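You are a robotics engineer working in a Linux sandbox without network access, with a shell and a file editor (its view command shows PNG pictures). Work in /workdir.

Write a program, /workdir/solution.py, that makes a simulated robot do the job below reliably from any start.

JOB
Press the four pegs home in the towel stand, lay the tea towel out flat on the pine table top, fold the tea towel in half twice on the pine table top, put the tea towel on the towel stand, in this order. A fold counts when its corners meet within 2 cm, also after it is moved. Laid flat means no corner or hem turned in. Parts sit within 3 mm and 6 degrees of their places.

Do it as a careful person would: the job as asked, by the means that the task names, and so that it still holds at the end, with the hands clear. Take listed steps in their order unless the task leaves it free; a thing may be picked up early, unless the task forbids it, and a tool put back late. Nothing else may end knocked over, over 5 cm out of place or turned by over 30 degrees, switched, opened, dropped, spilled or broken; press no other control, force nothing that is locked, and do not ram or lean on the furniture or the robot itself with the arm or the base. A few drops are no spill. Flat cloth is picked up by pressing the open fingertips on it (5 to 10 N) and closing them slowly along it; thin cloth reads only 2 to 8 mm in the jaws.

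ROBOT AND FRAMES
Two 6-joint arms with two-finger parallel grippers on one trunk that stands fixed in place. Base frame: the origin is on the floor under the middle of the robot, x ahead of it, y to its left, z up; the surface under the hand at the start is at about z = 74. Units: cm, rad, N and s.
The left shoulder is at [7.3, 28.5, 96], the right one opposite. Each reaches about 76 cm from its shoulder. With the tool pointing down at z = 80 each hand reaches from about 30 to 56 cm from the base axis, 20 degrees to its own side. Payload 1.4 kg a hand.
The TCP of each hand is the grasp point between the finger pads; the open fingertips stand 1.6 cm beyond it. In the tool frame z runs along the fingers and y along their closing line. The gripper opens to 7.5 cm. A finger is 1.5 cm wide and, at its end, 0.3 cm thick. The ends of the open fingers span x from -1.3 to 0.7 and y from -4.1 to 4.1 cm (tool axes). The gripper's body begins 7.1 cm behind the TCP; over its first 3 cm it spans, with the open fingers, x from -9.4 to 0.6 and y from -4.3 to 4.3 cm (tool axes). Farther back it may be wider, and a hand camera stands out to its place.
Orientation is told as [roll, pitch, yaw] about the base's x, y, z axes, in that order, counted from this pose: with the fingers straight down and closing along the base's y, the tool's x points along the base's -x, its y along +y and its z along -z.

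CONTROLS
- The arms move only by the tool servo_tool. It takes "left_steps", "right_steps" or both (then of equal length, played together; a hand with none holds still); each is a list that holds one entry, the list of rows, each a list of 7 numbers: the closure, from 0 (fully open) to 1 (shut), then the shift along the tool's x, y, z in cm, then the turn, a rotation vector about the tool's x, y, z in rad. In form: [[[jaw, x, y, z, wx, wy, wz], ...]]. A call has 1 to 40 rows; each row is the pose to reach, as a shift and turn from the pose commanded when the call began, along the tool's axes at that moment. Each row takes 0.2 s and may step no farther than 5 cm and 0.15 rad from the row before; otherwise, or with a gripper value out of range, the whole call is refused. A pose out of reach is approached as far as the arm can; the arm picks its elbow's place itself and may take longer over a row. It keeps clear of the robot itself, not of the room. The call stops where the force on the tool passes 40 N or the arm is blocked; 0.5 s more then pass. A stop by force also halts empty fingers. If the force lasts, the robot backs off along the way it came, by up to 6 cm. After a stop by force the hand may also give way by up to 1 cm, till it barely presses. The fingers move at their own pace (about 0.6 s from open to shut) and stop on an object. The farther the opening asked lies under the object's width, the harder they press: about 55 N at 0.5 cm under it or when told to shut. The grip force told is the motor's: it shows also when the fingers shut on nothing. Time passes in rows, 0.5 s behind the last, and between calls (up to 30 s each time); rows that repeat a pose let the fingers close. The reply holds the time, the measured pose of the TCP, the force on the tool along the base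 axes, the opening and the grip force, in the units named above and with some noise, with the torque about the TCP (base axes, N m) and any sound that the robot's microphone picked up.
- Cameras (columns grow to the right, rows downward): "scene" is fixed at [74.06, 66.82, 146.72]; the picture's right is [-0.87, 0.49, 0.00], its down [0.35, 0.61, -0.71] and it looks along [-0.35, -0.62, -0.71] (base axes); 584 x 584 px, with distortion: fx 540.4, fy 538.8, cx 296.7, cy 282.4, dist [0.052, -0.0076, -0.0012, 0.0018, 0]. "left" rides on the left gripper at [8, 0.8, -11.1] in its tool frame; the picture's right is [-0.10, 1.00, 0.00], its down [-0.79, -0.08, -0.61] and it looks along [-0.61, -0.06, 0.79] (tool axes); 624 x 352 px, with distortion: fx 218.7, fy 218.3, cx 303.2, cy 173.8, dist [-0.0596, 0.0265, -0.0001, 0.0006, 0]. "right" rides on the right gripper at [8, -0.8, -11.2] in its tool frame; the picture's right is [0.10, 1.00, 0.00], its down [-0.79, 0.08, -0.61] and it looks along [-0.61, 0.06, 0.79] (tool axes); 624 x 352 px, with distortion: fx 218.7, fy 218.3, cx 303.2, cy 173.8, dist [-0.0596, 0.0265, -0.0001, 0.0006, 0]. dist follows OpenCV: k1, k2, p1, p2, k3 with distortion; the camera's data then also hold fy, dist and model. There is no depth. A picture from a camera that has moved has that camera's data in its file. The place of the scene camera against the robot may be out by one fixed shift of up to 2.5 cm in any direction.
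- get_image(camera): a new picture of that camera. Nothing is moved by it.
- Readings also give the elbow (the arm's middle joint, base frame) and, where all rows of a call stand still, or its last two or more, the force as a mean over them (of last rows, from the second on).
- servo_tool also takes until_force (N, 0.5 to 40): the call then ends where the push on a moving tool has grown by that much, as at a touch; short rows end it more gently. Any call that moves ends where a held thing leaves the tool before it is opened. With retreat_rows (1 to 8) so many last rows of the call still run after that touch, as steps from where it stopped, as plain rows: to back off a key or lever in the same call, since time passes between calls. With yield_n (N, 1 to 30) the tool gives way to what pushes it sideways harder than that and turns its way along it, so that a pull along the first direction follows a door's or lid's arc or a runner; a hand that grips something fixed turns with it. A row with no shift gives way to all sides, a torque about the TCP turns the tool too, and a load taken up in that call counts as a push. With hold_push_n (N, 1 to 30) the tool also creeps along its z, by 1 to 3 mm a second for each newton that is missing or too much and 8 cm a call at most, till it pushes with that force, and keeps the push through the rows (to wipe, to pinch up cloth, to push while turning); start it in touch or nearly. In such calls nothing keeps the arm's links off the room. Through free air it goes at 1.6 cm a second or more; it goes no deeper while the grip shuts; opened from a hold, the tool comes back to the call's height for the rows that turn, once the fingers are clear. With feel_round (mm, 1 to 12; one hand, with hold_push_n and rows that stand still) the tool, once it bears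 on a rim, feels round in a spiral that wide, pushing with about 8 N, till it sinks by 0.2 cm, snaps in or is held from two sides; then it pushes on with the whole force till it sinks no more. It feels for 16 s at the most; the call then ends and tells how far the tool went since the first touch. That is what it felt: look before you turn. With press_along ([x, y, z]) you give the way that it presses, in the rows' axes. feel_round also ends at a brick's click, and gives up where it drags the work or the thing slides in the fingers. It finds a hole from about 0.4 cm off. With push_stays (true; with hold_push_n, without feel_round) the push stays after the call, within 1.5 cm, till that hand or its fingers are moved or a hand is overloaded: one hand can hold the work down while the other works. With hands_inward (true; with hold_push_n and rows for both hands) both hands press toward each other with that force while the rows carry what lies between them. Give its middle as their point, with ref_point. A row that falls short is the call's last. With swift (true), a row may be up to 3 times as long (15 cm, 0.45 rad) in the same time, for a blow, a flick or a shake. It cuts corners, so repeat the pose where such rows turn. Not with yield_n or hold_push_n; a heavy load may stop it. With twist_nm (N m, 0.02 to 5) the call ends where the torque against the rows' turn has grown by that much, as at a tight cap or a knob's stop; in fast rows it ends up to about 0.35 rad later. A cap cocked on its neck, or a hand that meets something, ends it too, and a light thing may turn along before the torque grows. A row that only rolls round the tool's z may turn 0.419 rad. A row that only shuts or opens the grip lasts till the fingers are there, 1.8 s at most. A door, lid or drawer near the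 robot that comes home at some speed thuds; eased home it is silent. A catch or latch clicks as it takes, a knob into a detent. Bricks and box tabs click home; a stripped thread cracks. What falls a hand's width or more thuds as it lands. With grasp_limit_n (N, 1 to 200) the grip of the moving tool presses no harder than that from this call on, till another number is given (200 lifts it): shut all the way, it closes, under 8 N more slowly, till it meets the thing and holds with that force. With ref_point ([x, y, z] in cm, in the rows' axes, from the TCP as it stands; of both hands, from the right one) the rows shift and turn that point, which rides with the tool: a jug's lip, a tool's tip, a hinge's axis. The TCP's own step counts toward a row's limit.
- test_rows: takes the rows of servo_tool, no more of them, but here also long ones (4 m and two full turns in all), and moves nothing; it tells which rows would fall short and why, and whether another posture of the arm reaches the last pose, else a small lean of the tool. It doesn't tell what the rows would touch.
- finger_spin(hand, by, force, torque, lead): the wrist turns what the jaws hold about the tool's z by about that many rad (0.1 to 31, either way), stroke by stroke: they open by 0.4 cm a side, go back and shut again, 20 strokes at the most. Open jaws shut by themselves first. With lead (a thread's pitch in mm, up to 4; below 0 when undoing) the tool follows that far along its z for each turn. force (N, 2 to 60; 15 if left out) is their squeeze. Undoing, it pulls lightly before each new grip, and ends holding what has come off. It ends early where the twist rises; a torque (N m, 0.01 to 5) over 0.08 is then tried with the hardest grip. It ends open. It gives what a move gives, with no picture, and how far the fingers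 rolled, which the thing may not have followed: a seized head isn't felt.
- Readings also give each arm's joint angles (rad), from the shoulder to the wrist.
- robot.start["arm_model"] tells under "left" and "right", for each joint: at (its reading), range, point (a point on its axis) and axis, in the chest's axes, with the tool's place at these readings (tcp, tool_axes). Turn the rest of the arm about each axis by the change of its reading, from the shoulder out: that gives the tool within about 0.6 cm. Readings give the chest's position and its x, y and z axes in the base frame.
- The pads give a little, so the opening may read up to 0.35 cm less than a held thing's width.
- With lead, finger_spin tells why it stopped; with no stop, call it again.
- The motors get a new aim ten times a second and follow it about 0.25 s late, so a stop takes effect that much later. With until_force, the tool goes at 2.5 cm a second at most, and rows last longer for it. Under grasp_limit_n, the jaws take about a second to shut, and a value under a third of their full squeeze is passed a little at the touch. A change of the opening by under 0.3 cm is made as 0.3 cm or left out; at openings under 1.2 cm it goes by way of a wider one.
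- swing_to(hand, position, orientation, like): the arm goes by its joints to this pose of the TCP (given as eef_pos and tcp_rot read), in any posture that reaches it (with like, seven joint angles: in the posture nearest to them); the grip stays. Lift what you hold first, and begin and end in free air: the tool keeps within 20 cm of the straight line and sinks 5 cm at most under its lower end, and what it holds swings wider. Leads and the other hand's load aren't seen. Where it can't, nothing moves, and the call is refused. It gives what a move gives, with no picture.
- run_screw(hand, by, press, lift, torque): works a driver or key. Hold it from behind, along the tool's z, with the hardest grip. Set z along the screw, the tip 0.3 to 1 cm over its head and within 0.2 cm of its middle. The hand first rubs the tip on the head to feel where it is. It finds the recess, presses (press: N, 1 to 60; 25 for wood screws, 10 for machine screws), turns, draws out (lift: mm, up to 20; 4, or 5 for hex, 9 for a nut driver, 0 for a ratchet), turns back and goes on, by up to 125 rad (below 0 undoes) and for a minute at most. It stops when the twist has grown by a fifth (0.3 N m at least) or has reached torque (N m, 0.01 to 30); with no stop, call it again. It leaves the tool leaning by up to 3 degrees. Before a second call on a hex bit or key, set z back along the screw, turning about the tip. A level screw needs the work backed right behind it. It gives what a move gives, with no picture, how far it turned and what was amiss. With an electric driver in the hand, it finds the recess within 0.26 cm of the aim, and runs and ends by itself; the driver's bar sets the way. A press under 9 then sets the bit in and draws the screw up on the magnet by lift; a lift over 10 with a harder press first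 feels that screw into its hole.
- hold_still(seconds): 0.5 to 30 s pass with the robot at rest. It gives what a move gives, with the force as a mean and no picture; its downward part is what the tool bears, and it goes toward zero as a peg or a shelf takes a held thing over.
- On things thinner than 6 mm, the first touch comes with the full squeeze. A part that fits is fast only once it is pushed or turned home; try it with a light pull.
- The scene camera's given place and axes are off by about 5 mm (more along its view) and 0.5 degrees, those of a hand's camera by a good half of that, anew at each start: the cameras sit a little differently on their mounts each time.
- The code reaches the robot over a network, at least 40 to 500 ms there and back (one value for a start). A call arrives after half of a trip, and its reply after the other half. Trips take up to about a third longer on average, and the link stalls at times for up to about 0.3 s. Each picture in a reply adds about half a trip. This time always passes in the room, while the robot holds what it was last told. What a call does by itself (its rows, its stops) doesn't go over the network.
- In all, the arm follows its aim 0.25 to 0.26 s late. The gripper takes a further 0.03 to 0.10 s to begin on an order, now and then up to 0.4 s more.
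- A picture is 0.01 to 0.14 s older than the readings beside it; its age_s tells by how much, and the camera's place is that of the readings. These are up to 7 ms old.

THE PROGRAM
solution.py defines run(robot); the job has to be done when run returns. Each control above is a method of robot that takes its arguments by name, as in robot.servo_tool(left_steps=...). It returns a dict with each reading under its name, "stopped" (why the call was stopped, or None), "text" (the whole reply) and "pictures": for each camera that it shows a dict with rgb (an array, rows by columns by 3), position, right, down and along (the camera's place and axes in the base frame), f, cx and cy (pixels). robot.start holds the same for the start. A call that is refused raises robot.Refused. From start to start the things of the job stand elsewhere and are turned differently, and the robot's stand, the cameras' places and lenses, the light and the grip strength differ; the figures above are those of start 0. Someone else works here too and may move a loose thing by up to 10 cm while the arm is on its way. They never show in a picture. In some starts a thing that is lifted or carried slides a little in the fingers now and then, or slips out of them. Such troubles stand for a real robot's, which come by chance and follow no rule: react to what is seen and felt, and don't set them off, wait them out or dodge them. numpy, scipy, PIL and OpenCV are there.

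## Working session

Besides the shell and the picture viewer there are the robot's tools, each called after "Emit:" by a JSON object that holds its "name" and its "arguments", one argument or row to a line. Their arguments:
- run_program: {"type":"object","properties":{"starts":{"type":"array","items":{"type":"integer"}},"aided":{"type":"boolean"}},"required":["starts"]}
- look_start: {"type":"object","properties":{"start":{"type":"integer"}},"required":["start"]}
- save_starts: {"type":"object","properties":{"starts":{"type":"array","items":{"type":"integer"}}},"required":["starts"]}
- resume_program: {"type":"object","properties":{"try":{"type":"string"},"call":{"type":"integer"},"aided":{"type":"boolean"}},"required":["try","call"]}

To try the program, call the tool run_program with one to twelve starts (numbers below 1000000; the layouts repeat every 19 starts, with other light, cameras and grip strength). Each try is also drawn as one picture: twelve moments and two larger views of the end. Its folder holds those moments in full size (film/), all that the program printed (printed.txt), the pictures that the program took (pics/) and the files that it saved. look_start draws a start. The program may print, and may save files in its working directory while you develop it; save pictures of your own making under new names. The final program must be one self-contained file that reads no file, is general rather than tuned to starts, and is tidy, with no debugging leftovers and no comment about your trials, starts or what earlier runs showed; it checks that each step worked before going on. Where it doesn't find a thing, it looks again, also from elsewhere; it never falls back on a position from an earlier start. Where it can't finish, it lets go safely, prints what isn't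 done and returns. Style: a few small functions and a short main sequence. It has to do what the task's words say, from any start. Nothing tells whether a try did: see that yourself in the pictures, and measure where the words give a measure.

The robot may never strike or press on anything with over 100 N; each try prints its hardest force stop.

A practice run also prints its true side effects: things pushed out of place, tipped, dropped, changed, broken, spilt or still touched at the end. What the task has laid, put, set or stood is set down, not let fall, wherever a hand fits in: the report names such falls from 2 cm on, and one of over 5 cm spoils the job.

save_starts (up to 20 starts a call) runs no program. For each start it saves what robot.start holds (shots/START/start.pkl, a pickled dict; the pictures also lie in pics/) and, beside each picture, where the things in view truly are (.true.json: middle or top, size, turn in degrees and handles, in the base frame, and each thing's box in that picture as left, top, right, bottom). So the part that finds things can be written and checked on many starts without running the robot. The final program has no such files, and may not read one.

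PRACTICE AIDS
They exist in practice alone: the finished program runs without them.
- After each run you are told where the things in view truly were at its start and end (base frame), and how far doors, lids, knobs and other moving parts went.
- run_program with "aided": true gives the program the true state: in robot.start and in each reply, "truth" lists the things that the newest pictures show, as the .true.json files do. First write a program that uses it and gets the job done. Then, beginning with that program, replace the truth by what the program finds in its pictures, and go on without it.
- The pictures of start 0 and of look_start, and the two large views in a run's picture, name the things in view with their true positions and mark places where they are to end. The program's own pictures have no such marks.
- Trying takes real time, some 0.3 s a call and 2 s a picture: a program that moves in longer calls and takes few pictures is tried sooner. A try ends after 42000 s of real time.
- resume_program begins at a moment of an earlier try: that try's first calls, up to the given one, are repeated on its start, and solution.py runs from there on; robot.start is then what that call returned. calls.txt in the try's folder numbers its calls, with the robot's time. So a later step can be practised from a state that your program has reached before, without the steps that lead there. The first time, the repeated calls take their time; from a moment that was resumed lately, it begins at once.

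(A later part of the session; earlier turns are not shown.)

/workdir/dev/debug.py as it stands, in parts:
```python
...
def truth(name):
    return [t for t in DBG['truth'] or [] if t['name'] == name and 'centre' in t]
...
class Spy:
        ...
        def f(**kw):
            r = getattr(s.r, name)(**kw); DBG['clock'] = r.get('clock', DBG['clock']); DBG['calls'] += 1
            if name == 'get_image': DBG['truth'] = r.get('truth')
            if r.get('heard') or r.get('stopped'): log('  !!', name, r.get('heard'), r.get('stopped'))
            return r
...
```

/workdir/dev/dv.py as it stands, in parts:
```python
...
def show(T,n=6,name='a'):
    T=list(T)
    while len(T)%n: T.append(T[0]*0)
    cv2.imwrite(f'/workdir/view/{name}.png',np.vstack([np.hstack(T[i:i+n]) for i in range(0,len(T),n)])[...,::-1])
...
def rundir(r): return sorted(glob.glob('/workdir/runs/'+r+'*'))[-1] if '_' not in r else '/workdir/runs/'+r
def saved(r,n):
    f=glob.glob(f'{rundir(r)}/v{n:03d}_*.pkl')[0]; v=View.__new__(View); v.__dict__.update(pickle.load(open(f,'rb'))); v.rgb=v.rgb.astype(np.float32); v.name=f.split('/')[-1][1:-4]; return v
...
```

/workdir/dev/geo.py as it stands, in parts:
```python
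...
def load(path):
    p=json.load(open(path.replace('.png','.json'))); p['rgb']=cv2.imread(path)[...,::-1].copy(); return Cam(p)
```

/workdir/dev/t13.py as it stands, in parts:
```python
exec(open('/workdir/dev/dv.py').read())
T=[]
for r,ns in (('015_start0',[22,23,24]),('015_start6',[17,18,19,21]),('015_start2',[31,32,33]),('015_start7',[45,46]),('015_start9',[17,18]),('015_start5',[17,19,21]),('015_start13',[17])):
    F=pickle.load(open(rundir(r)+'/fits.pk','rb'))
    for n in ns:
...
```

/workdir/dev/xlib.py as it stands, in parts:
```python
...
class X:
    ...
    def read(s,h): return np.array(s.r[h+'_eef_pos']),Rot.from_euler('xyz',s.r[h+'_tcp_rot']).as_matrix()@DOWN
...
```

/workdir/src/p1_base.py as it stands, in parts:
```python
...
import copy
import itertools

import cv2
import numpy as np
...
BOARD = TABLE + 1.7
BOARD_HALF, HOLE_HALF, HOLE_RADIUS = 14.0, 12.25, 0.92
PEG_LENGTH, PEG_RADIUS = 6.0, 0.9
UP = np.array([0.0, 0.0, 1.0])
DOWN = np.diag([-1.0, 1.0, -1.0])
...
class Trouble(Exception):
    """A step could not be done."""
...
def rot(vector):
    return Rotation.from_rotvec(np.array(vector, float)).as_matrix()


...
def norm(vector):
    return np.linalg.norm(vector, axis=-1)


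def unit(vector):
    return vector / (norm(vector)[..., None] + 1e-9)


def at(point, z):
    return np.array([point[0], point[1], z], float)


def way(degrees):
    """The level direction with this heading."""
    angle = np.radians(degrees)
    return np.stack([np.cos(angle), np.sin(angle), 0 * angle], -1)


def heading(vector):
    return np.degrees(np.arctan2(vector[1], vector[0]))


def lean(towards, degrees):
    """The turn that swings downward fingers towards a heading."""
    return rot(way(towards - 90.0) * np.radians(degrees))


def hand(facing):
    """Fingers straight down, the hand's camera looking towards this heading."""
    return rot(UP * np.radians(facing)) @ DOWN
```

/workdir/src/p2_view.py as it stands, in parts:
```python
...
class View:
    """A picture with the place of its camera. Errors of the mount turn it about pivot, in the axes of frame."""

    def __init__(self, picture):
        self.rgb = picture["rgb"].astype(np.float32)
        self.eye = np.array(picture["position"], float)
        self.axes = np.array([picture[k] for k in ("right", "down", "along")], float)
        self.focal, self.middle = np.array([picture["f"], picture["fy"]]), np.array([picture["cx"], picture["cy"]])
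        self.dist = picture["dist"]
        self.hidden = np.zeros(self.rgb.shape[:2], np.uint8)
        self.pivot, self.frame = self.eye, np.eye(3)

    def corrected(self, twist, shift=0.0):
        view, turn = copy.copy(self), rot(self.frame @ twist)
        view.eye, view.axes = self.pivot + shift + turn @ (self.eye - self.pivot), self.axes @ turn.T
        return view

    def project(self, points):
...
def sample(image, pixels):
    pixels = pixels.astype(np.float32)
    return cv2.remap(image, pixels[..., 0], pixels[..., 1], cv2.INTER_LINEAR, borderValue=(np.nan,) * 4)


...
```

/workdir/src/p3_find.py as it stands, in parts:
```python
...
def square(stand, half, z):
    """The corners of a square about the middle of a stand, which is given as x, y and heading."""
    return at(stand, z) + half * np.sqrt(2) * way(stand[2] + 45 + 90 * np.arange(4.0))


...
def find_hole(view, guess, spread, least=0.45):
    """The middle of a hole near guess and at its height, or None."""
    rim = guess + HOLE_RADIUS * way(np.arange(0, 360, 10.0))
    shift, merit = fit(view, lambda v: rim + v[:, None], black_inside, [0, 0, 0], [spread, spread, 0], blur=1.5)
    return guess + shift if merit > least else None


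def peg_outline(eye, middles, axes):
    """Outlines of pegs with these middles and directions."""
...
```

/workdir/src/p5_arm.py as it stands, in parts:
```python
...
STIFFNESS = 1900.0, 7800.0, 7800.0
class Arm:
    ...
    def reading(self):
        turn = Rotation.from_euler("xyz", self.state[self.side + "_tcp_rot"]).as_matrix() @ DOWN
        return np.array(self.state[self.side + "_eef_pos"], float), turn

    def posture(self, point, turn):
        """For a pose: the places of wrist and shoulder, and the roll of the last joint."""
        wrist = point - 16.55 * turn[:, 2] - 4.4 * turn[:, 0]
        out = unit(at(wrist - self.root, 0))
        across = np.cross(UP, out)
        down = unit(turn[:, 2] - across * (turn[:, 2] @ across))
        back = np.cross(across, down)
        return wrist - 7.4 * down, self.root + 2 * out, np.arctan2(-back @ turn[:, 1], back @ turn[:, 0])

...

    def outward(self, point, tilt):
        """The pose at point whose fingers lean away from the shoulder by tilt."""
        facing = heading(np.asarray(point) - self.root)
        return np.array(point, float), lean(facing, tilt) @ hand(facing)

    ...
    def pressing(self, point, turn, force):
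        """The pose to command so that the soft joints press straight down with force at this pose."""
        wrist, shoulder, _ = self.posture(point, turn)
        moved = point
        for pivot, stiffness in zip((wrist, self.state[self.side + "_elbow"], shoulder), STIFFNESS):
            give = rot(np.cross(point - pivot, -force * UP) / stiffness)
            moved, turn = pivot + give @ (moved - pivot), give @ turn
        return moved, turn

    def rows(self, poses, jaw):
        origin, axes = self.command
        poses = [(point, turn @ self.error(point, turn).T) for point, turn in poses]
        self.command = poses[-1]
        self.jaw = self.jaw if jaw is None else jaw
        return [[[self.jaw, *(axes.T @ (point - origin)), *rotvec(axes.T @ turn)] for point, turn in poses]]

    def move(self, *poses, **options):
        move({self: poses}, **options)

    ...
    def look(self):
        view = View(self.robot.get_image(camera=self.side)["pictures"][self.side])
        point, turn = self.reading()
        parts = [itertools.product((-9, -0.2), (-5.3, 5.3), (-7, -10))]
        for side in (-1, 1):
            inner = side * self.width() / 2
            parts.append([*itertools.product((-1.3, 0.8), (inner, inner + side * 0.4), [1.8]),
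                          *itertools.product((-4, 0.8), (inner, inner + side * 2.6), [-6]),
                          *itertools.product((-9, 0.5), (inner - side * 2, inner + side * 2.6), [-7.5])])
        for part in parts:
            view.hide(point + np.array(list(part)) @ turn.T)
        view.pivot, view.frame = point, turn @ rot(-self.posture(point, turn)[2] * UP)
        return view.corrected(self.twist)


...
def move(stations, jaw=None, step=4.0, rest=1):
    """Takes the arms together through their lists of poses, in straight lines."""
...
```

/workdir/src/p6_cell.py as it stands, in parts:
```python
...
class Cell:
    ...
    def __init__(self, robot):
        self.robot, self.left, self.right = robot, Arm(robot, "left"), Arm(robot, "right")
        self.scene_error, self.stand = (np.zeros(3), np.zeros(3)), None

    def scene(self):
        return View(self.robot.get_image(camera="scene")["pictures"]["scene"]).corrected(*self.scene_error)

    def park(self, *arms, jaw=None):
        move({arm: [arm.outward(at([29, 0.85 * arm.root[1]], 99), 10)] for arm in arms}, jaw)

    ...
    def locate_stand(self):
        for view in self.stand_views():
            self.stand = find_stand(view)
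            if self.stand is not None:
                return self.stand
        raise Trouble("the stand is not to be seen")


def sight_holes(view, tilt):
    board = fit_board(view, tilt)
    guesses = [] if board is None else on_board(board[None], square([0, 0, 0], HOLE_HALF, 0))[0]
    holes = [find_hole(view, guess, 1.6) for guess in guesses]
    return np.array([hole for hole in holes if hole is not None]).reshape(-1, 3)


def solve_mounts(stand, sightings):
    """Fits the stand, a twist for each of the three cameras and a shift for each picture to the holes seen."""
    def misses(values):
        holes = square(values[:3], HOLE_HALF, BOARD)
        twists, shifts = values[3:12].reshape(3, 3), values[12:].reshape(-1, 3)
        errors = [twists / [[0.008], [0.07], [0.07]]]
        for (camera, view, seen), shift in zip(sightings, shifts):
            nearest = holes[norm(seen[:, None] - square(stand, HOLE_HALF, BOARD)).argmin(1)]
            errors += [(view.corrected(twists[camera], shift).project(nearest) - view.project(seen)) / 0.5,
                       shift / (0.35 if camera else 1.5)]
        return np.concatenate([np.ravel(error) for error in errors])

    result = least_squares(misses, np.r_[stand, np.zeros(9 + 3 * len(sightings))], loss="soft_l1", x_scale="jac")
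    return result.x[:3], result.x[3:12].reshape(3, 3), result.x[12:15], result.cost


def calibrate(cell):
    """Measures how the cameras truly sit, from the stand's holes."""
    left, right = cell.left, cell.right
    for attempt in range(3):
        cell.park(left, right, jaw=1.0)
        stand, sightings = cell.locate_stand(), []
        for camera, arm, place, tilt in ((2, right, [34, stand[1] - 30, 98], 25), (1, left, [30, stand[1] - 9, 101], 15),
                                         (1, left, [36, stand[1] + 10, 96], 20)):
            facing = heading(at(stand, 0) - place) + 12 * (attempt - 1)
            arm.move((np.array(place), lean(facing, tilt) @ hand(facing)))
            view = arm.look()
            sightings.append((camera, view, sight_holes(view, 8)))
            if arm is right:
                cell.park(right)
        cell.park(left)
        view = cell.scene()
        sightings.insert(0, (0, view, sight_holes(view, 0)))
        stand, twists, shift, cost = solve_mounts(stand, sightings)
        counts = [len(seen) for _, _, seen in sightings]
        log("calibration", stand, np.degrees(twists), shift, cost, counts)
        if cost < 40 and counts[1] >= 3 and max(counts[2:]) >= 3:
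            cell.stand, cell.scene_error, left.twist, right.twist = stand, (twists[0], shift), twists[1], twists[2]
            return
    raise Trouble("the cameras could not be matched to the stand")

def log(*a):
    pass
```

View /workdir/view/a.png

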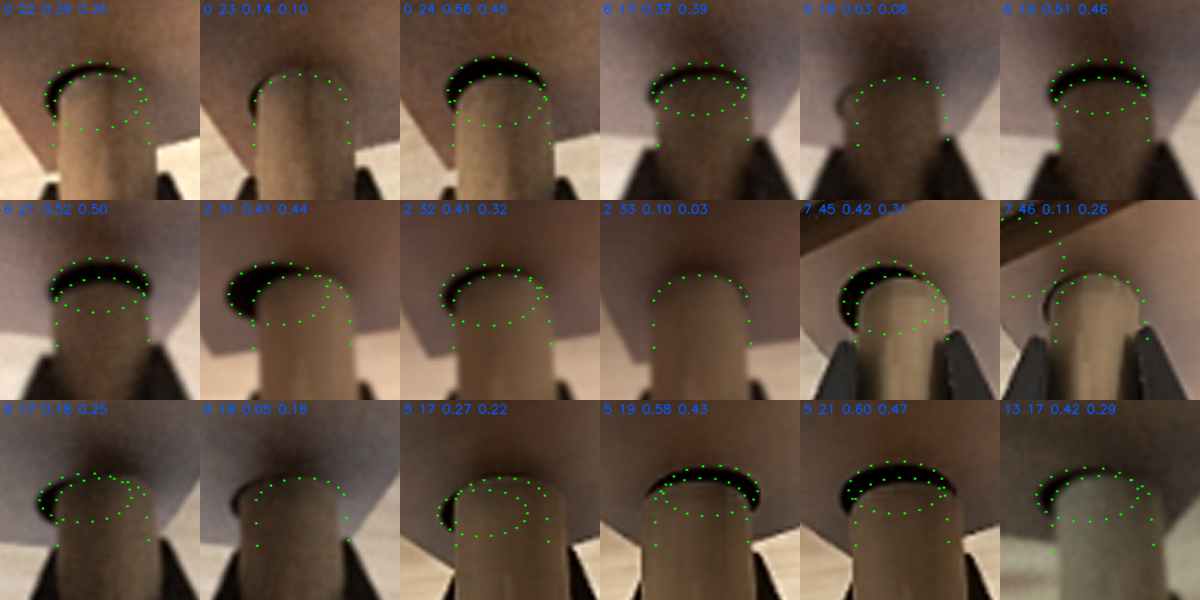

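```bash
cd /workdir && cat > dev/t14.py <<'EOF'
exec(open('/workdir/dev/dv.py').read())
T=[]
for r,n in (('015_start0',27),('015_start2',6),('015_start6',6),('015_start15',6),('015_start3',2),('015_start3',7)):
    F=pickle.load(open(rundir(r)+'/fits.pk','rb')); v=saved(r,n); f=[x for x in F if x[0]==n]
    if r!='015_start3': f=f[1::2]
    else: f=f[2:]
    im=v.rgb.astype(np.uint8).copy()
    for x in f:
        for p in x[1][::2]: cv2.circle(im,tuple(np.round(p).astype(int).tolist()),0,(0,255,0))
    im=cv2.resize(im[:280,110:510],None,fx=1,fy=1); cv2.putText(im,r[9:]+' '+' '.join('%.2f'%x[2] for x in f),(3,14),0,0.5,(0,90,255),1); T.append(im)
show(T,3)
EOF
python3 dev/t14.py
```

```text
(no output)
```

View /workdir/view/a.png

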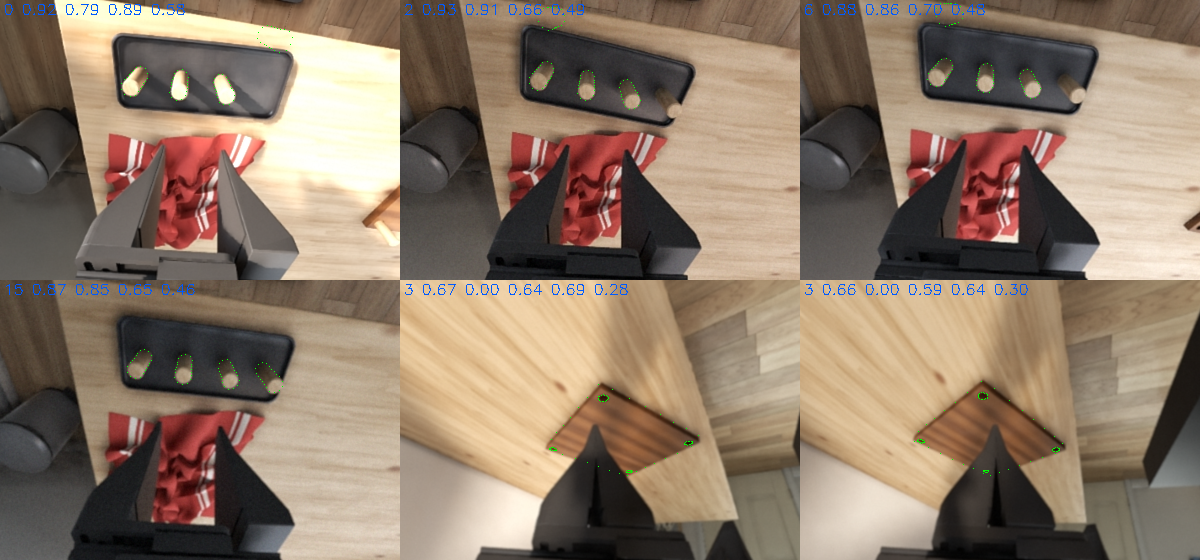

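```bash
cd /workdir && python3 - <<'EOF'
s=open('src/p1_base.py').read()
s=s.replace('''def lean(towards''','''def motion(pivot, vector):
    """The turn by a rotation vector about pivot, as a 4 x 4 matrix."""
    matrix = np.eye(4)
    matrix[:3, :3] = rot(vector)
    matrix[:3, 3] = pivot - matrix[:3, :3] @ pivot
    return matrix


def moved(matrix, point, axes):
    return matrix[:3, :3] @ point + matrix[:3, 3], matrix[:3, :3] @ axes


def lean(towards''')
open('src/p1_base.py','w').write(s)

s=open('src/p2_view.py').read()
s=s.replace('"""A picture with the place of its camera. Errors of the mount turn it about pivot, in the axes of frame."""','"""A picture with the place of its camera."""')
s=s.replace('''        self.pivot, self.frame = self.eye, np.eye(3)

    def corrected(self, twist, shift=0.0):
        view, turn = copy.copy(self), rot(self.frame @ twist)
        view.eye, view.axes = self.pivot + shift + turn @ (self.eye - self.pivot), self.axes @ turn.T
        return view
''','''
    def corrected(self, error, shift=0.0):
        view, (eye, axes) = copy.copy(self), moved(error, self.eye, self.axes.T)
        view.eye, view.axes = eye + shift, axes.T
        return view
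''')
open('src/p2_view.py','w').write(s)

s=open('src/p5_arm.py').read()
a=s.index('    def posture'); b=s.index('    def outward')
s=s[:a]+'''    def joints(self, point, turn):
        """For a pose: the places of shoulder, wrist and hub, and the axes of the two joints between the last two."""
        hub = point - 16.55 * turn[:, 2] - 4.4 * turn[:, 0]
        out = unit(at(hub - self.root, 0))
        across = np.cross(UP, out)
        down = unit(turn[:, 2] - across * (turn[:, 2] @ across))
        return self.root + 2 * out, hub - 7.4 * down, hub, across, np.cross(across, down)

    def reaches(self, point, turn, margin=1.5):
        point, turn = self.as_read(point, turn)
        shoulder, wrist, _, _, back = self.joints(point, turn)
        return norm(wrist - shoulder) < 51.45 - margin and back @ turn[:, 0] > np.cos(2.0)

    def error(self, point, turn, twist):
        """What takes a pose as read to the true one if the wrist's joints are off by twist.

        The readings are right in place, though not in angle, for fingers that point straight down ahead."""
        def bend(point, turn):
            _, wrist, hub, across, back = self.joints(point, turn)
            return motion(wrist, twist[1] * across) @ motion(hub, twist[0] * back + twist[2] * turn[:, 2])

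        ahead, error = self.root + [35, 0, -15], bend(point, turn)
        error[:3, 3] += ahead - moved(bend(ahead, DOWN), ahead, DOWN)[0]
        return error

    def as_true(self, point, turn):
        return moved(self.error(point, turn, self.twist), point, turn)

    def as_read(self, point, turn):
        pose = point, turn
        for _ in range(2):
            pose = moved(np.linalg.inv(self.error(*pose, self.twist)), point, turn)
        return pose

    def pose(self):
        return self.as_true(*self.reading())

    def goal(self):
        return self.as_true(*self.command)

'''+s[b:]
s=s.replace('''        wrist, shoulder, _ = self.posture(point, turn)
        moved = point
        for pivot, stiffness in zip((wrist, self.state[self.side + "_elbow"], shoulder), STIFFNESS):
            give = rot(np.cross(point - pivot, -force * UP) / stiffness)
            moved, turn = pivot + give @ (moved - pivot), give @ turn
        return moved, turn
''','''        shoulder, wrist = self.joints(point, turn)[:2]
        pose = point, turn
        for pivot, stiffness in zip((wrist, self.state[self.side + "_elbow"], shoulder), STIFFNESS):
            pose = moved(motion(pivot, np.cross(point - pivot, -force * UP) / stiffness), *pose)
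        return pose
''')
s=s.replace("poses = [(point, turn @ self.error(point, turn).T) for point, turn in poses]","poses = [self.as_read(*pose) for pose in poses]")
s=s.replace('''        view.pivot, view.frame = point, turn @ rot(-self.posture(point, turn)[2] * UP)
        return view.corrected(self.twist)''','''        return view.corrected(self.error(point, turn, self.twist))''')
open('src/p5_arm.py','w').write(s)

s=open('src/p6_cell.py').read()
s=s.replace("(np.zeros(3), np.zeros(3)), None","(np.eye(4), np.zeros(3)), None")
s=s.replace("find_hole(view, guess, 1.6) for","find_hole(view, guess, 1.6, least=0.25) for")
a=s.index('def solve_mounts'); b=s.index('def log')
s=s[:a]+'''def solve_mounts(stand, sightings):
    """Fits the stand, a twist for each of the three cameras and a shift for each picture to the holes seen."""
    def misses(values):
        holes = square(values[:3], HOLE_HALF, BOARD)
        twists, shifts = values[3:12].reshape(3, 3), values[12:].reshape(-1, 3)
        errors = [twists / [[0.008], [0.07], [0.07]]]
        for (camera, error, view, seen), shift in zip(sightings, shifts):
            nearest = holes[norm(seen[:, None] - square(stand, HOLE_HALF, BOARD)).argmin(1)]
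            errors += [(view.corrected(error(twists[camera]), shift).project(nearest) - view.project(seen)) / 0.5,
                       shift / (0.3 if camera else 1.5)]
        return np.concatenate([np.ravel(error) for error in errors])

    result = least_squares(misses, np.r_[stand, np.zeros(9 + 3 * len(sightings))], loss="soft_l1", x_scale="jac")
    log('shifts', result.x[15:])
    return result.x[:3], result.x[3:12].reshape(3, 3), result.x[12:15], result.cost


def calibrate(cell):
    """Measures from the stand's holes how the scene camera and the wrists truly sit."""
    left, right = cell.left, cell.right
    for veer in (0, -14, 14):
        cell.park(left, right, jaw=1.0)
        stand, sightings = cell.locate_stand(), []
        for arm, place, tilt in ((right, [35, stand[1] - 32, 100], 32), (right, [42, stand[1] - 29, 94], 42),
                                 (left, [30, stand[1] - 9, 101], 17), (left, [35, stand[1] + 10, 97], 20)):
            if arm is left:
                cell.park(right)
            facing = heading(at(stand, 0) - place) + veer
            arm.move((np.array(place), lean(facing, tilt) @ hand(facing)))
            view = arm.look()
            sightings.append((1 + (arm is right), partial(arm.error, *arm.reading()), view, sight_holes(view, 8)))
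        cell.park(left)
        view = cell.scene()
        sightings.insert(0, (0, partial(motion, view.eye), view, sight_holes(view, 0)))
        stand, twists, shift, cost = solve_mounts(stand, sightings)
        counts = [len(sighting[3]) for sighting in sightings]
        log("calibration", stand, np.degrees(twists), shift, cost, counts, truth('towel stand')[:1] and truth('towel stand')[0]['centre'])
        if cost < 45 and min(sum(counts[1:3]), sum(counts[3:])) >= 5:
            cell.stand, cell.scene_error = stand, (motion(view.eye, twists[0]), shift)
            left.twist, right.twist = twists[1:]
            return
    raise Trouble("the cameras could not be matched to the stand")


'''+s[b:]
open('src/p6_cell.py','w').write(s)
s=open('src/p1_base.py').read()
s=s.replace("import itertools\n","import itertools\nfrom functools import partial\n")
open('src/p1_base.py','w').write(s)
EOF
cat > dev/t15.py <<'EOF'
exec(open('/workdir/dev/dv.py').read())
def find_gap(view, foot):
    """How far from the held peg's foot the hole lies, by the black crescent beside it"""
    toward = heading(view.eye - foot)
    out = way(toward + np.arange(-90, 91, 10.0))
    radii = np.arange(0.3, 2.4, 0.04)
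    grey = sample(view.rgb.mean(2), view.project(foot + radii[:, None] * out[:, None]))
    ref = np.minimum(np.median(grey[:, :6]), np.percentile(grey[:, -22:], 30))
    dark = np.clip((0.85 - grey / ref) / 0.65, 0, 1)
    width = dark.sum(1) * 0.04
    def res(m):
        along = out[:, :2] @ m
        return np.maximum(along + np.sqrt(np.maximum(0.92**2 - m @ m + along**2, 0)) - 0.9, 0) - width
    r = min((least_squares(res, 0.3 * o[:2], loss='soft_l1', f_scale=0.05) for o in out[::6]), key=lambda r: r.cost)
    return r.x, width, r.cost
T=[]
for r,ns in (('015_start0',[22,23,24,25]),('015_start6',[17,18,19,20,21,22]),('015_start2',[31,32,33]),('015_start7',[45,46]),('015_start9',[17,18]),('015_start5',[17,18,19,20,21]),('015_start13',[17,18]),('015_start4',[45,46,61,62])):
    F=pickle.load(open(rundir(r)+'/fits.pk','rb'))
    for n in ns:
        v=saved(r,n); f=[x for x in F if x[0]==n]; p,R=v.pose
        P=[t for t in v.truth if t['name']=='pine peg']; t=min(P,key=lambda t:norm(t['centre']-p)); S=[t for t in v.truth if t['name']=='towel stand' and 'centre' in t][0]
        H=square([*S['centre'][:2],S['yaw']],HOLE_HALF,BOARD); d=H[norm(H-t['centre']).argmin()]-t['centre']
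        # foot from the saved outline
        o=f[0][1]; 
        def rr(x): return (v.project(np.roll(peg_outline(v.eye,(at(x,BOARD)+3*UP)[None],UP)[0],2,axis=0)[:13])-o).ravel()
        foot=at(least_squares(rr,p[:2]).x,BOARD)
        m,w,c=find_gap(v,foot)
        print(r[9:],n,t['centre'],'true',d[:2],'old',f[1][3][:2] if f[1][2]>0.2 else None,'new',m,'%.3f'%c,(w[::2]*100).astype(int))
EOF
python3 dev/t15.py
```

```text
0 22 [59.4, 14.4, 78.7] true [-0.01 -0.27] old [-0.27 -0.03] new [-0.27 -0.03] 0.013 [ 0  0  0 15 33 23 24 25 21 16]
0 23 [59.1, 14.4, 78.7] true [ 0.29 -0.27] old None new [-0.09 -0.  ] 0.024 [ 0  0  0  6 28 16  4  4  8  8]
0 24 [59.7, 14.1, 78.7] true [-0.31  0.03] old [-0.35  0.07] new [-0.48  0.08] 0.004 [ 0  0 12 32 47 49 45 35 22  4]
0 25 [59.4, 14.1, 78.3] true [-0.01  0.13] old None new [-0.04  0.03] 0.022 [ 0  0  0  9 19 12  0  0  0  0]
6 17 [63.7, 44.8, 78.7] true [-0.05 -0.23] old [-0.4  -0.09] new [-0.26 -0.08] 0.021 [ 0  0  4 18 33 38 24 15  3  0]
6 18 [63.2, 44.7, 78.7] true [ 0.45 -0.13] old None new [-0.05 -0.01] 0.033 [ 0  0  0  3 22 26  2  0  0  0]
6 19 [63.8, 44.8, 78.7] true [-0.15 -0.23] old [-0.48 -0.11] new [-0.54 -0.16] 0.004 [ 0  0 21 40 59 58 49 32 16  0]
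6 20 [63.4, 44.7, 78.7] true [ 0.25 -0.13] old None new [-0.09 -0.02] 0.035 [ 0  0  0  5 28 24  8  2  0  0]
6 21 [64.0, 44.7, 78.7] true [-0.35 -0.13] old [-0.52 -0.1 ] new [-0.65 -0.14] 0.021 [ 0 10 38 56 64 67 56 35 10  0]
6 22 [63.6, 44.7, 78.4] true [ 0.05 -0.13] old None new [0.19 0.04] 0.000 [0 0 0 0 0 0 0 0 0 0]
2 31 [63.6, 31.5, 78.7] true [-0.06 -0.53] old [-0.3  -0.38] new [-0.41 -0.44] 0.009 [ 0  0  0  5 20 39 53 63 58 44]
2 32 [63.5, 31.2, 78.7] true [ 0.04 -0.23] old [-0.23 -0.19] new [-0.28 -0.16] 0.004 [ 0  0  0  8 26 31 31 33 27 14]
2 33 [63.2, 30.9, 78.7] true [0.34 0.07] old None new [-0.15 -0.01] 0.043 [ 0  0  0  6 27 40 15  6  3  0]
7 45 [40.7, 26.2, 78.7] true [-0.2  -0.35] old [-0.3  -0.16] new [-0.59 -0.31] 0.018 [ 0  0  0  7 25 59 72 60 47 39]
7 46 [40.5, 26.0, 78.6] true [ 0.   -0.15] old [-1.51 -1.21] new [-0.41 -0.17] 0.056 [ 0  0  0  1 10 48 62 40 16  9]
9 17 [62.8, 47.0, 78.7] true [ 0.47 -0.26] old [ 0.25 -0.34] new [ 0.18 -0.23] 0.026 [ 0  0  0  0 23 12  0 11 21 27]
9 18 [63.0, 46.8, 78.7] true [ 0.27 -0.06] old None new [-0.09 -0.1 ] 0.028 [ 0  0  0  0  6 33 21 10  7  6]
5 17 [64.8, 27.4, 78.7] true [ 0.53 -0.25] old [ 0.63 -0.62] new [-0.16  0.01] 0.042 [ 0  0  2 17 28 31  4  0  2 14]
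5 18 [65.5, 26.9, 78.7] true [-0.17  0.25] old [-0.38  0.31] new [-0.55  0.34] 0.068 [34 47 57 61 62 56 43 22  1  0]
5 19 [65.3, 27.0, 78.7] true [0.03 0.15] old [-0.27  0.25] new [-0.44  0.24] 0.027 [21 34 43 47 48 45 32 17  2  0]
5 20 [64.9, 27.3, 78.7] true [ 0.43 -0.15] old None new [-0.14  0.05] 0.034 [ 0  0  3 19 30 24  4  0  0  0]
5 21 [65.5, 27.3, 78.7] true [-0.17 -0.15] old [-0.45  0.  ] new [-0.6  0. ] 0.053 [ 0  7 30 47 58 58 54 48 34 21]
13 17 [66.9, 34.1, 78.7] true [ 0.03 -0.25] old [-0.18 -0.23] new [-0.19 -0.12] 0.019 [ 0  0  7 17 20 14 19 26 24 16]
13 18 [66.7, 33.9, 78.7] true [ 0.23 -0.05] old None new [-0.08  0.03] 0.020 [ 0  0  6 16 19  8  1  0  0  0]
4 45 [46.5, 40.8, 78.7] true [-0.04 -0.22] old [-0.16 -0.25] new [-0.23 -0.19] 0.024 [ 0  0  2 18 36 18 27 30 27 21]
4 46 [46.2, 40.5, 78.7] true [0.26 0.08] old None new [-0.08  0.01] 0.036 [ 0  0  1 13 33 14  0  0  0  0]
4 61 [35.7, 19.9, 78.7] true [-0.08 -0.35] old [-0.16 -0.25] new [-0.24 -0.13] 0.015 [ 0  0  0  2 16 23 18 26 31 34]
4 62 [35.6, 19.5, 78.6] true [0.02 0.05] old None new [-0.06  0.01] 0.012 [ 0  0  0  1  9 15 10  4  0  0]
```

```bash
cd /workdir && cat > dev/t16.py <<'EOF'
exec(open('/workdir/dev/dv.py').read())
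import re,ast
def fit_gap(view, foot, hole, dbg=None):
    corners = foot + 2.6 * way(45 + 90 * np.arange(4.0))
    pixels = view.project(corners); low = np.floor(pixels.min(0)).astype(int) - 4; size = np.ceil(np.ptp(pixels, axis=0)).astype(int) + 9
    grid = (np.stack(np.meshgrid(*map(np.arange, size)), -1) + low).astype(np.float32)
    spots = cv2.perspectiveTransform(grid, cv2.getPerspectiveTransform(np.float32(pixels), np.float32(corners[:, :2])))
    grey = sample(view.rgb.mean(2), grid)
    away = unit((foot - view.eye)[:2]); side = np.array([-away[1], away[0]])
    u, v = (spots - foot[:2]) @ away, (spots - foot[:2]) @ side
    used = ((norm(spots - hole[:2]) < 1.4) | (np.hypot(u, v) < 1.25)) & (u < 0.7)
    def cover(distance, blur):
        step = np.hypot(*np.gradient(distance)) + 1e-6
        return cv2.GaussianBlur(np.clip(0.5 - distance / step, 0, 1), (0, 0), blur)
    spread = PEG_RADIUS / max(norm((foot - view.eye)[:2]), 3)
    def misfit(x):
        du, dv = u - x[0], v - x[1]
        peg = np.hypot(np.minimum(du, 0), dv) - PEG_RADIUS - spread * np.maximum(du, 0)
        gap = np.hypot(du - x[2], dv - x[3]) - HOLE_RADIUS
        on_peg, covered = cover(peg, x[4]), cover(np.minimum(peg, gap), x[4])
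        shade = np.exp(-(v / 0.7) ** 2)
        basis = [on_peg * k for k in (1, v, v * v, shade)] + [(1 - covered) * k for k in (1, u, v, v * v, shade, u * shade)]
        A = np.stack(basis, -1)[used]; target = (grey - BLACK * (covered - on_peg))[used]
        c = np.linalg.lstsq(A, target, rcond=None)[0]
        if dbg is not None: dbg[:] = [grey, np.stack(basis, -1) @ c + BLACK * (covered - on_peg), used]
        return np.r_[(A @ c - target) / level, x[:2] / 0.5, (x[4] - 0.9) / 0.5]
    level = np.median(grey[used]); BLACK = 0.13 * level
    m = (hole - foot)[:2]
    r = min((least_squares(misfit, [0, 0, *g, 0.9], loss='soft_l1', f_scale=0.1, diff_step=None, x_scale=0.1, bounds=([-1,-1,-2,-2,0.4],[1,1,2,2,2]), max_nfev=25) for g in ([m @ away, m @ side], [-0.15, 0.15], [-0.15, -0.15])), key=lambda r: r.cost)
    misfit(r.x)
    return r.x[2] * away + r.x[3] * side, r.x, r.cost
T=[]
for r,ns in (('015_start0',[22,23,24,25]),('015_start6',[17,18,19,20,21,22]),('015_start2',[31,32,33]),('015_start7',[45,46]),('015_start9',[17,18]),('015_start5',[17,18,19,20,21]),('015_start13',[17,18]),('015_start4',[45,46,61,62])):
    F=pickle.load(open(rundir(r)+'/fits.pk','rb'))
    for n in ns:
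        v=saved(r,n); f=[x for x in F if x[0]==n]; p,R=v.pose
        P=[t for t in v.truth if t['name']=='pine peg']; t=min(P,key=lambda t:norm(t['centre']-p)); S=[t for t in v.truth if t['name']=='towel stand' and 'centre' in t][0]
        H=square([*S['centre'][:2],S['yaw']],HOLE_HALF,BOARD); d=H[norm(H-t['centre']).argmin()]-t['centre']
        o=f[0][1]; 
        def rr(x): return (v.project(np.roll(peg_outline(v.eye,(at(x,BOARD)+3*UP)[None],UP)[0],2,axis=0)[:13])-o).ravel()
        foot=at(least_squares(rr,p[:2]).x,BOARD)
        if f[0][2]<0.35: foot=foot-f[0][3]
        old=f[1][3] if f[1][2]>0.2 and norm(f[1][3])<1.5 else np.zeros(3)
        dbg=[]; t0=time.time(); m,x,c=fit_gap(v,foot,foot+old,dbg)
        print(r[9:],n,t['centre'],'true',d[:2],'old',old[:2],'new',m,'hole(read)',p[:2]+m,x,'%.2f %.1fs'%(c,time.time()-t0))
        k=170/dbg[1][dbg[2]].max(); im=np.hstack([cv2.resize(np.clip(a*k,0,255).astype(np.uint8),(120,100),interpolation=cv2.INTER_CUBIC) for a in (dbg[0],dbg[1]*dbg[2])]); im=cv2.cvtColor(im,cv2.COLOR_GRAY2RGB); cv2.putText(im,'%s %d'%(r[9:],n),(125,12),0,0.4,(0,200,255)); T.append(im)
show(T,5)
EOF
python3 dev/t16.py
```

```text
0 22 [59.4, 14.4, 78.7] true [-0.01 -0.27] old [-0.27 -0.03] new [-0.26 -0.13] hole(read) [59.14 14.28] [ 0.02  0.11 -0.19 -0.22  0.6 ] 2.07 0.2s
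0 23 [59.1, 14.4, 78.7] true [ 0.29 -0.27] old [0. 0.] new [-0.01 -0.14] hole(read) [59.09 14.27] [-0.04  0.08  0.05 -0.14  0.62] 1.83 0.1s
0 24 [59.7, 14.1, 78.7] true [-0.31  0.03] old [-0.35  0.07] new [-0.49  0.04] hole(read) [59.15 14.2 ] [ 0.13  0.07 -0.47 -0.15  0.58] 2.34 0.1s
0 25 [59.4, 14.1, 78.3] true [-0.01  0.13] old [0. 0.] new [-0.05  0.09] hole(read) [59.32 14.26] [ 0.48  0.12 -0.08  0.06  2.  ] 1.89 0.2s
6 17 [63.7, 44.8, 78.7] true [-0.05 -0.23] old [-0.4  -0.09] new [-0.33 -0.15] hole(read) [62.98 44.71] [ 0.04  0.02 -0.35 -0.09  0.9 ] 2.43 0.1s
6 18 [63.2, 44.7, 78.7] true [ 0.45 -0.13] old [0. 0.] new [ 0.04 -0.11] hole(read) [62.87 44.7 ] [ 0.38 -0.2   0.02 -0.12  1.03] 1.23 0.1s
6 19 [63.8, 44.8, 78.7] true [-0.15 -0.23] old [-0.48 -0.11] new [-0.53 -0.2 ] hole(read) [62.92 44.72] [ 0.19  0.05 -0.56 -0.11  0.84] 2.38 0.1s
6 20 [63.4, 44.7, 78.7] true [ 0.25 -0.13] old [0. 0.] new [-0.02 -0.11] hole(read) [63.01 44.71] [ 0.28 -0.2  -0.04 -0.1   0.98] 1.29 0.1s
6 21 [64.0, 44.7, 78.7] true [-0.35 -0.13] old [-0.52 -0.1 ] new [-0.69 -0.12] hole(read) [62.94 44.75] [ 0.26 -0.02 -0.7   0.01  0.85] 2.50 0.1s
6 22 [63.6, 44.7, 78.4] true [ 0.05 -0.13] old [0. 0.] new [-0.08  0.06] hole(read) [63.11 44.88] [ 0.41 -0.23 -0.07  0.07  1.33] 1.43 0.1s
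2 31 [63.6, 31.5, 78.7] true [-0.06 -0.53] old [-0.3  -0.38] new [-0.43 -0.49] hole(read) [63.44 31.12] [ 0.12  0.07 -0.4  -0.52  0.89] 1.85 0.1s
2 32 [63.5, 31.2, 78.7] true [ 0.04 -0.23] old [-0.23 -0.19] new [-0.27 -0.17] hole(read) [63.41 31.12] [ 0.08  0.04 -0.26 -0.19  0.92] 1.37 0.1s
2 33 [63.2, 30.9, 78.7] true [0.34 0.07] old [0. 0.] new [-0.09  0.04] hole(read) [63.32 31.09] [ 0.22  0.06 -0.09  0.04  1.43] 1.14 0.1s
7 45 [40.7, 26.2, 78.7] true [-0.2  -0.35] old [-0.3  -0.16] new [-0.34 -0.27] hole(read) [39.98 25.92] [ 0.13  0.02 -0.28 -0.34  0.42] 2.84 0.2s
7 46 [40.5, 26.0, 78.6] true [ 0.   -0.15] old [0. 0.] new [-0.07 -0.06] hole(read) [39.97 25.93] [ 0.11 -0.02 -0.06 -0.08  0.88] 2.70 0.1s
9 17 [62.8, 47.0, 78.7] true [ 0.47 -0.26] old [ 0.25 -0.34] new [ 0.13 -0.34] hole(read) [63.33 47.12] [ 0.29 -0.06  0.05 -0.36  0.72] 1.82 0.1s
9 18 [63.0, 46.8, 78.7] true [ 0.27 -0.06] old [0. 0.] new [-0.01 -0.13] hole(read) [63.38 47.04] [ 0.29 -0.04 -0.05 -0.13  0.73] 1.49 0.1s
5 17 [64.8, 27.4, 78.7] true [ 0.53 -0.25] old [ 0.63 -0.62] new [ 0.24 -0.3 ] hole(read) [66.76 26.9 ] [ 0.31 -0.12  0.28 -0.26  0.46] 1.61 0.1s
5 18 [65.5, 26.9, 78.7] true [-0.17  0.25] old [-0.38  0.31] new [-0.45  0.39] hole(read) [66.76 26.9 ] [ 0.3  -0.07 -0.5   0.32  0.44] 5.13 0.2s
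5 19 [65.3, 27.0, 78.7] true [0.03 0.15] old [-0.27  0.25] new [-0.37  0.23] hole(read) [66.68 26.93] [ 0.21 -0.01 -0.39  0.18  0.42] 4.07 0.1s
5 20 [64.9, 27.3, 78.7] true [ 0.43 -0.15] old [0. 0.] new [-0.03 -0.  ] hole(read) [66.5  26.97] [ 0.37  0.   -0.03 -0.01  0.98] 1.13 0.2s
5 21 [65.5, 27.3, 78.7] true [-0.17 -0.15] old [-0.45  0.  ] new [-0.59 -0.06] hole(read) [66.67 26.93] [ 0.27  0.01 -0.57 -0.15  0.47] 4.63 0.2s
13 17 [66.9, 34.1, 78.7] true [ 0.03 -0.25] old [-0.18 -0.23] new [-0.19 -0.28] hole(read) [67.73 34.07] [ 0.07  0.1  -0.19 -0.29  0.97] 1.44 0.1s
13 18 [66.7, 33.9, 78.7] true [ 0.23 -0.05] old [0. 0.] new [-0.1  -0.01] hole(read) [67.62 34.06] [ 0.02  0.05 -0.1  -0.01  1.13] 1.26 0.2s
4 45 [46.5, 40.8, 78.7] true [-0.04 -0.22] old [-0.16 -0.25] new [-0.15 -0.28] hole(read) [46.27 40.32] [ 0.09 -0.01 -0.19 -0.26  0.45] 3.07 0.2s
4 46 [46.2, 40.5, 78.7] true [0.26 0.08] old [0. 0.] new [ 0.11 -0.03] hole(read) [46.3  40.33] [ 0.03 -0.02  0.1  -0.05  0.67] 2.65 0.2s
4 61 [35.7, 19.9, 78.7] true [-0.08 -0.35] old [-0.16 -0.25] new [-0.14 -0.35] hole(read) [35.81 19.57] [ 0.06  0.03  0.02 -0.37  0.41] 2.75 0.2s
4 62 [35.6, 19.5, 78.6] true [0.02 0.05] old [0. 0.] new [-0.23  0.05] hole(read) [35.6  19.58] [ 0.06 -0.11 -0.23 -0.05  2.  ] 2.72 0.2s
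```

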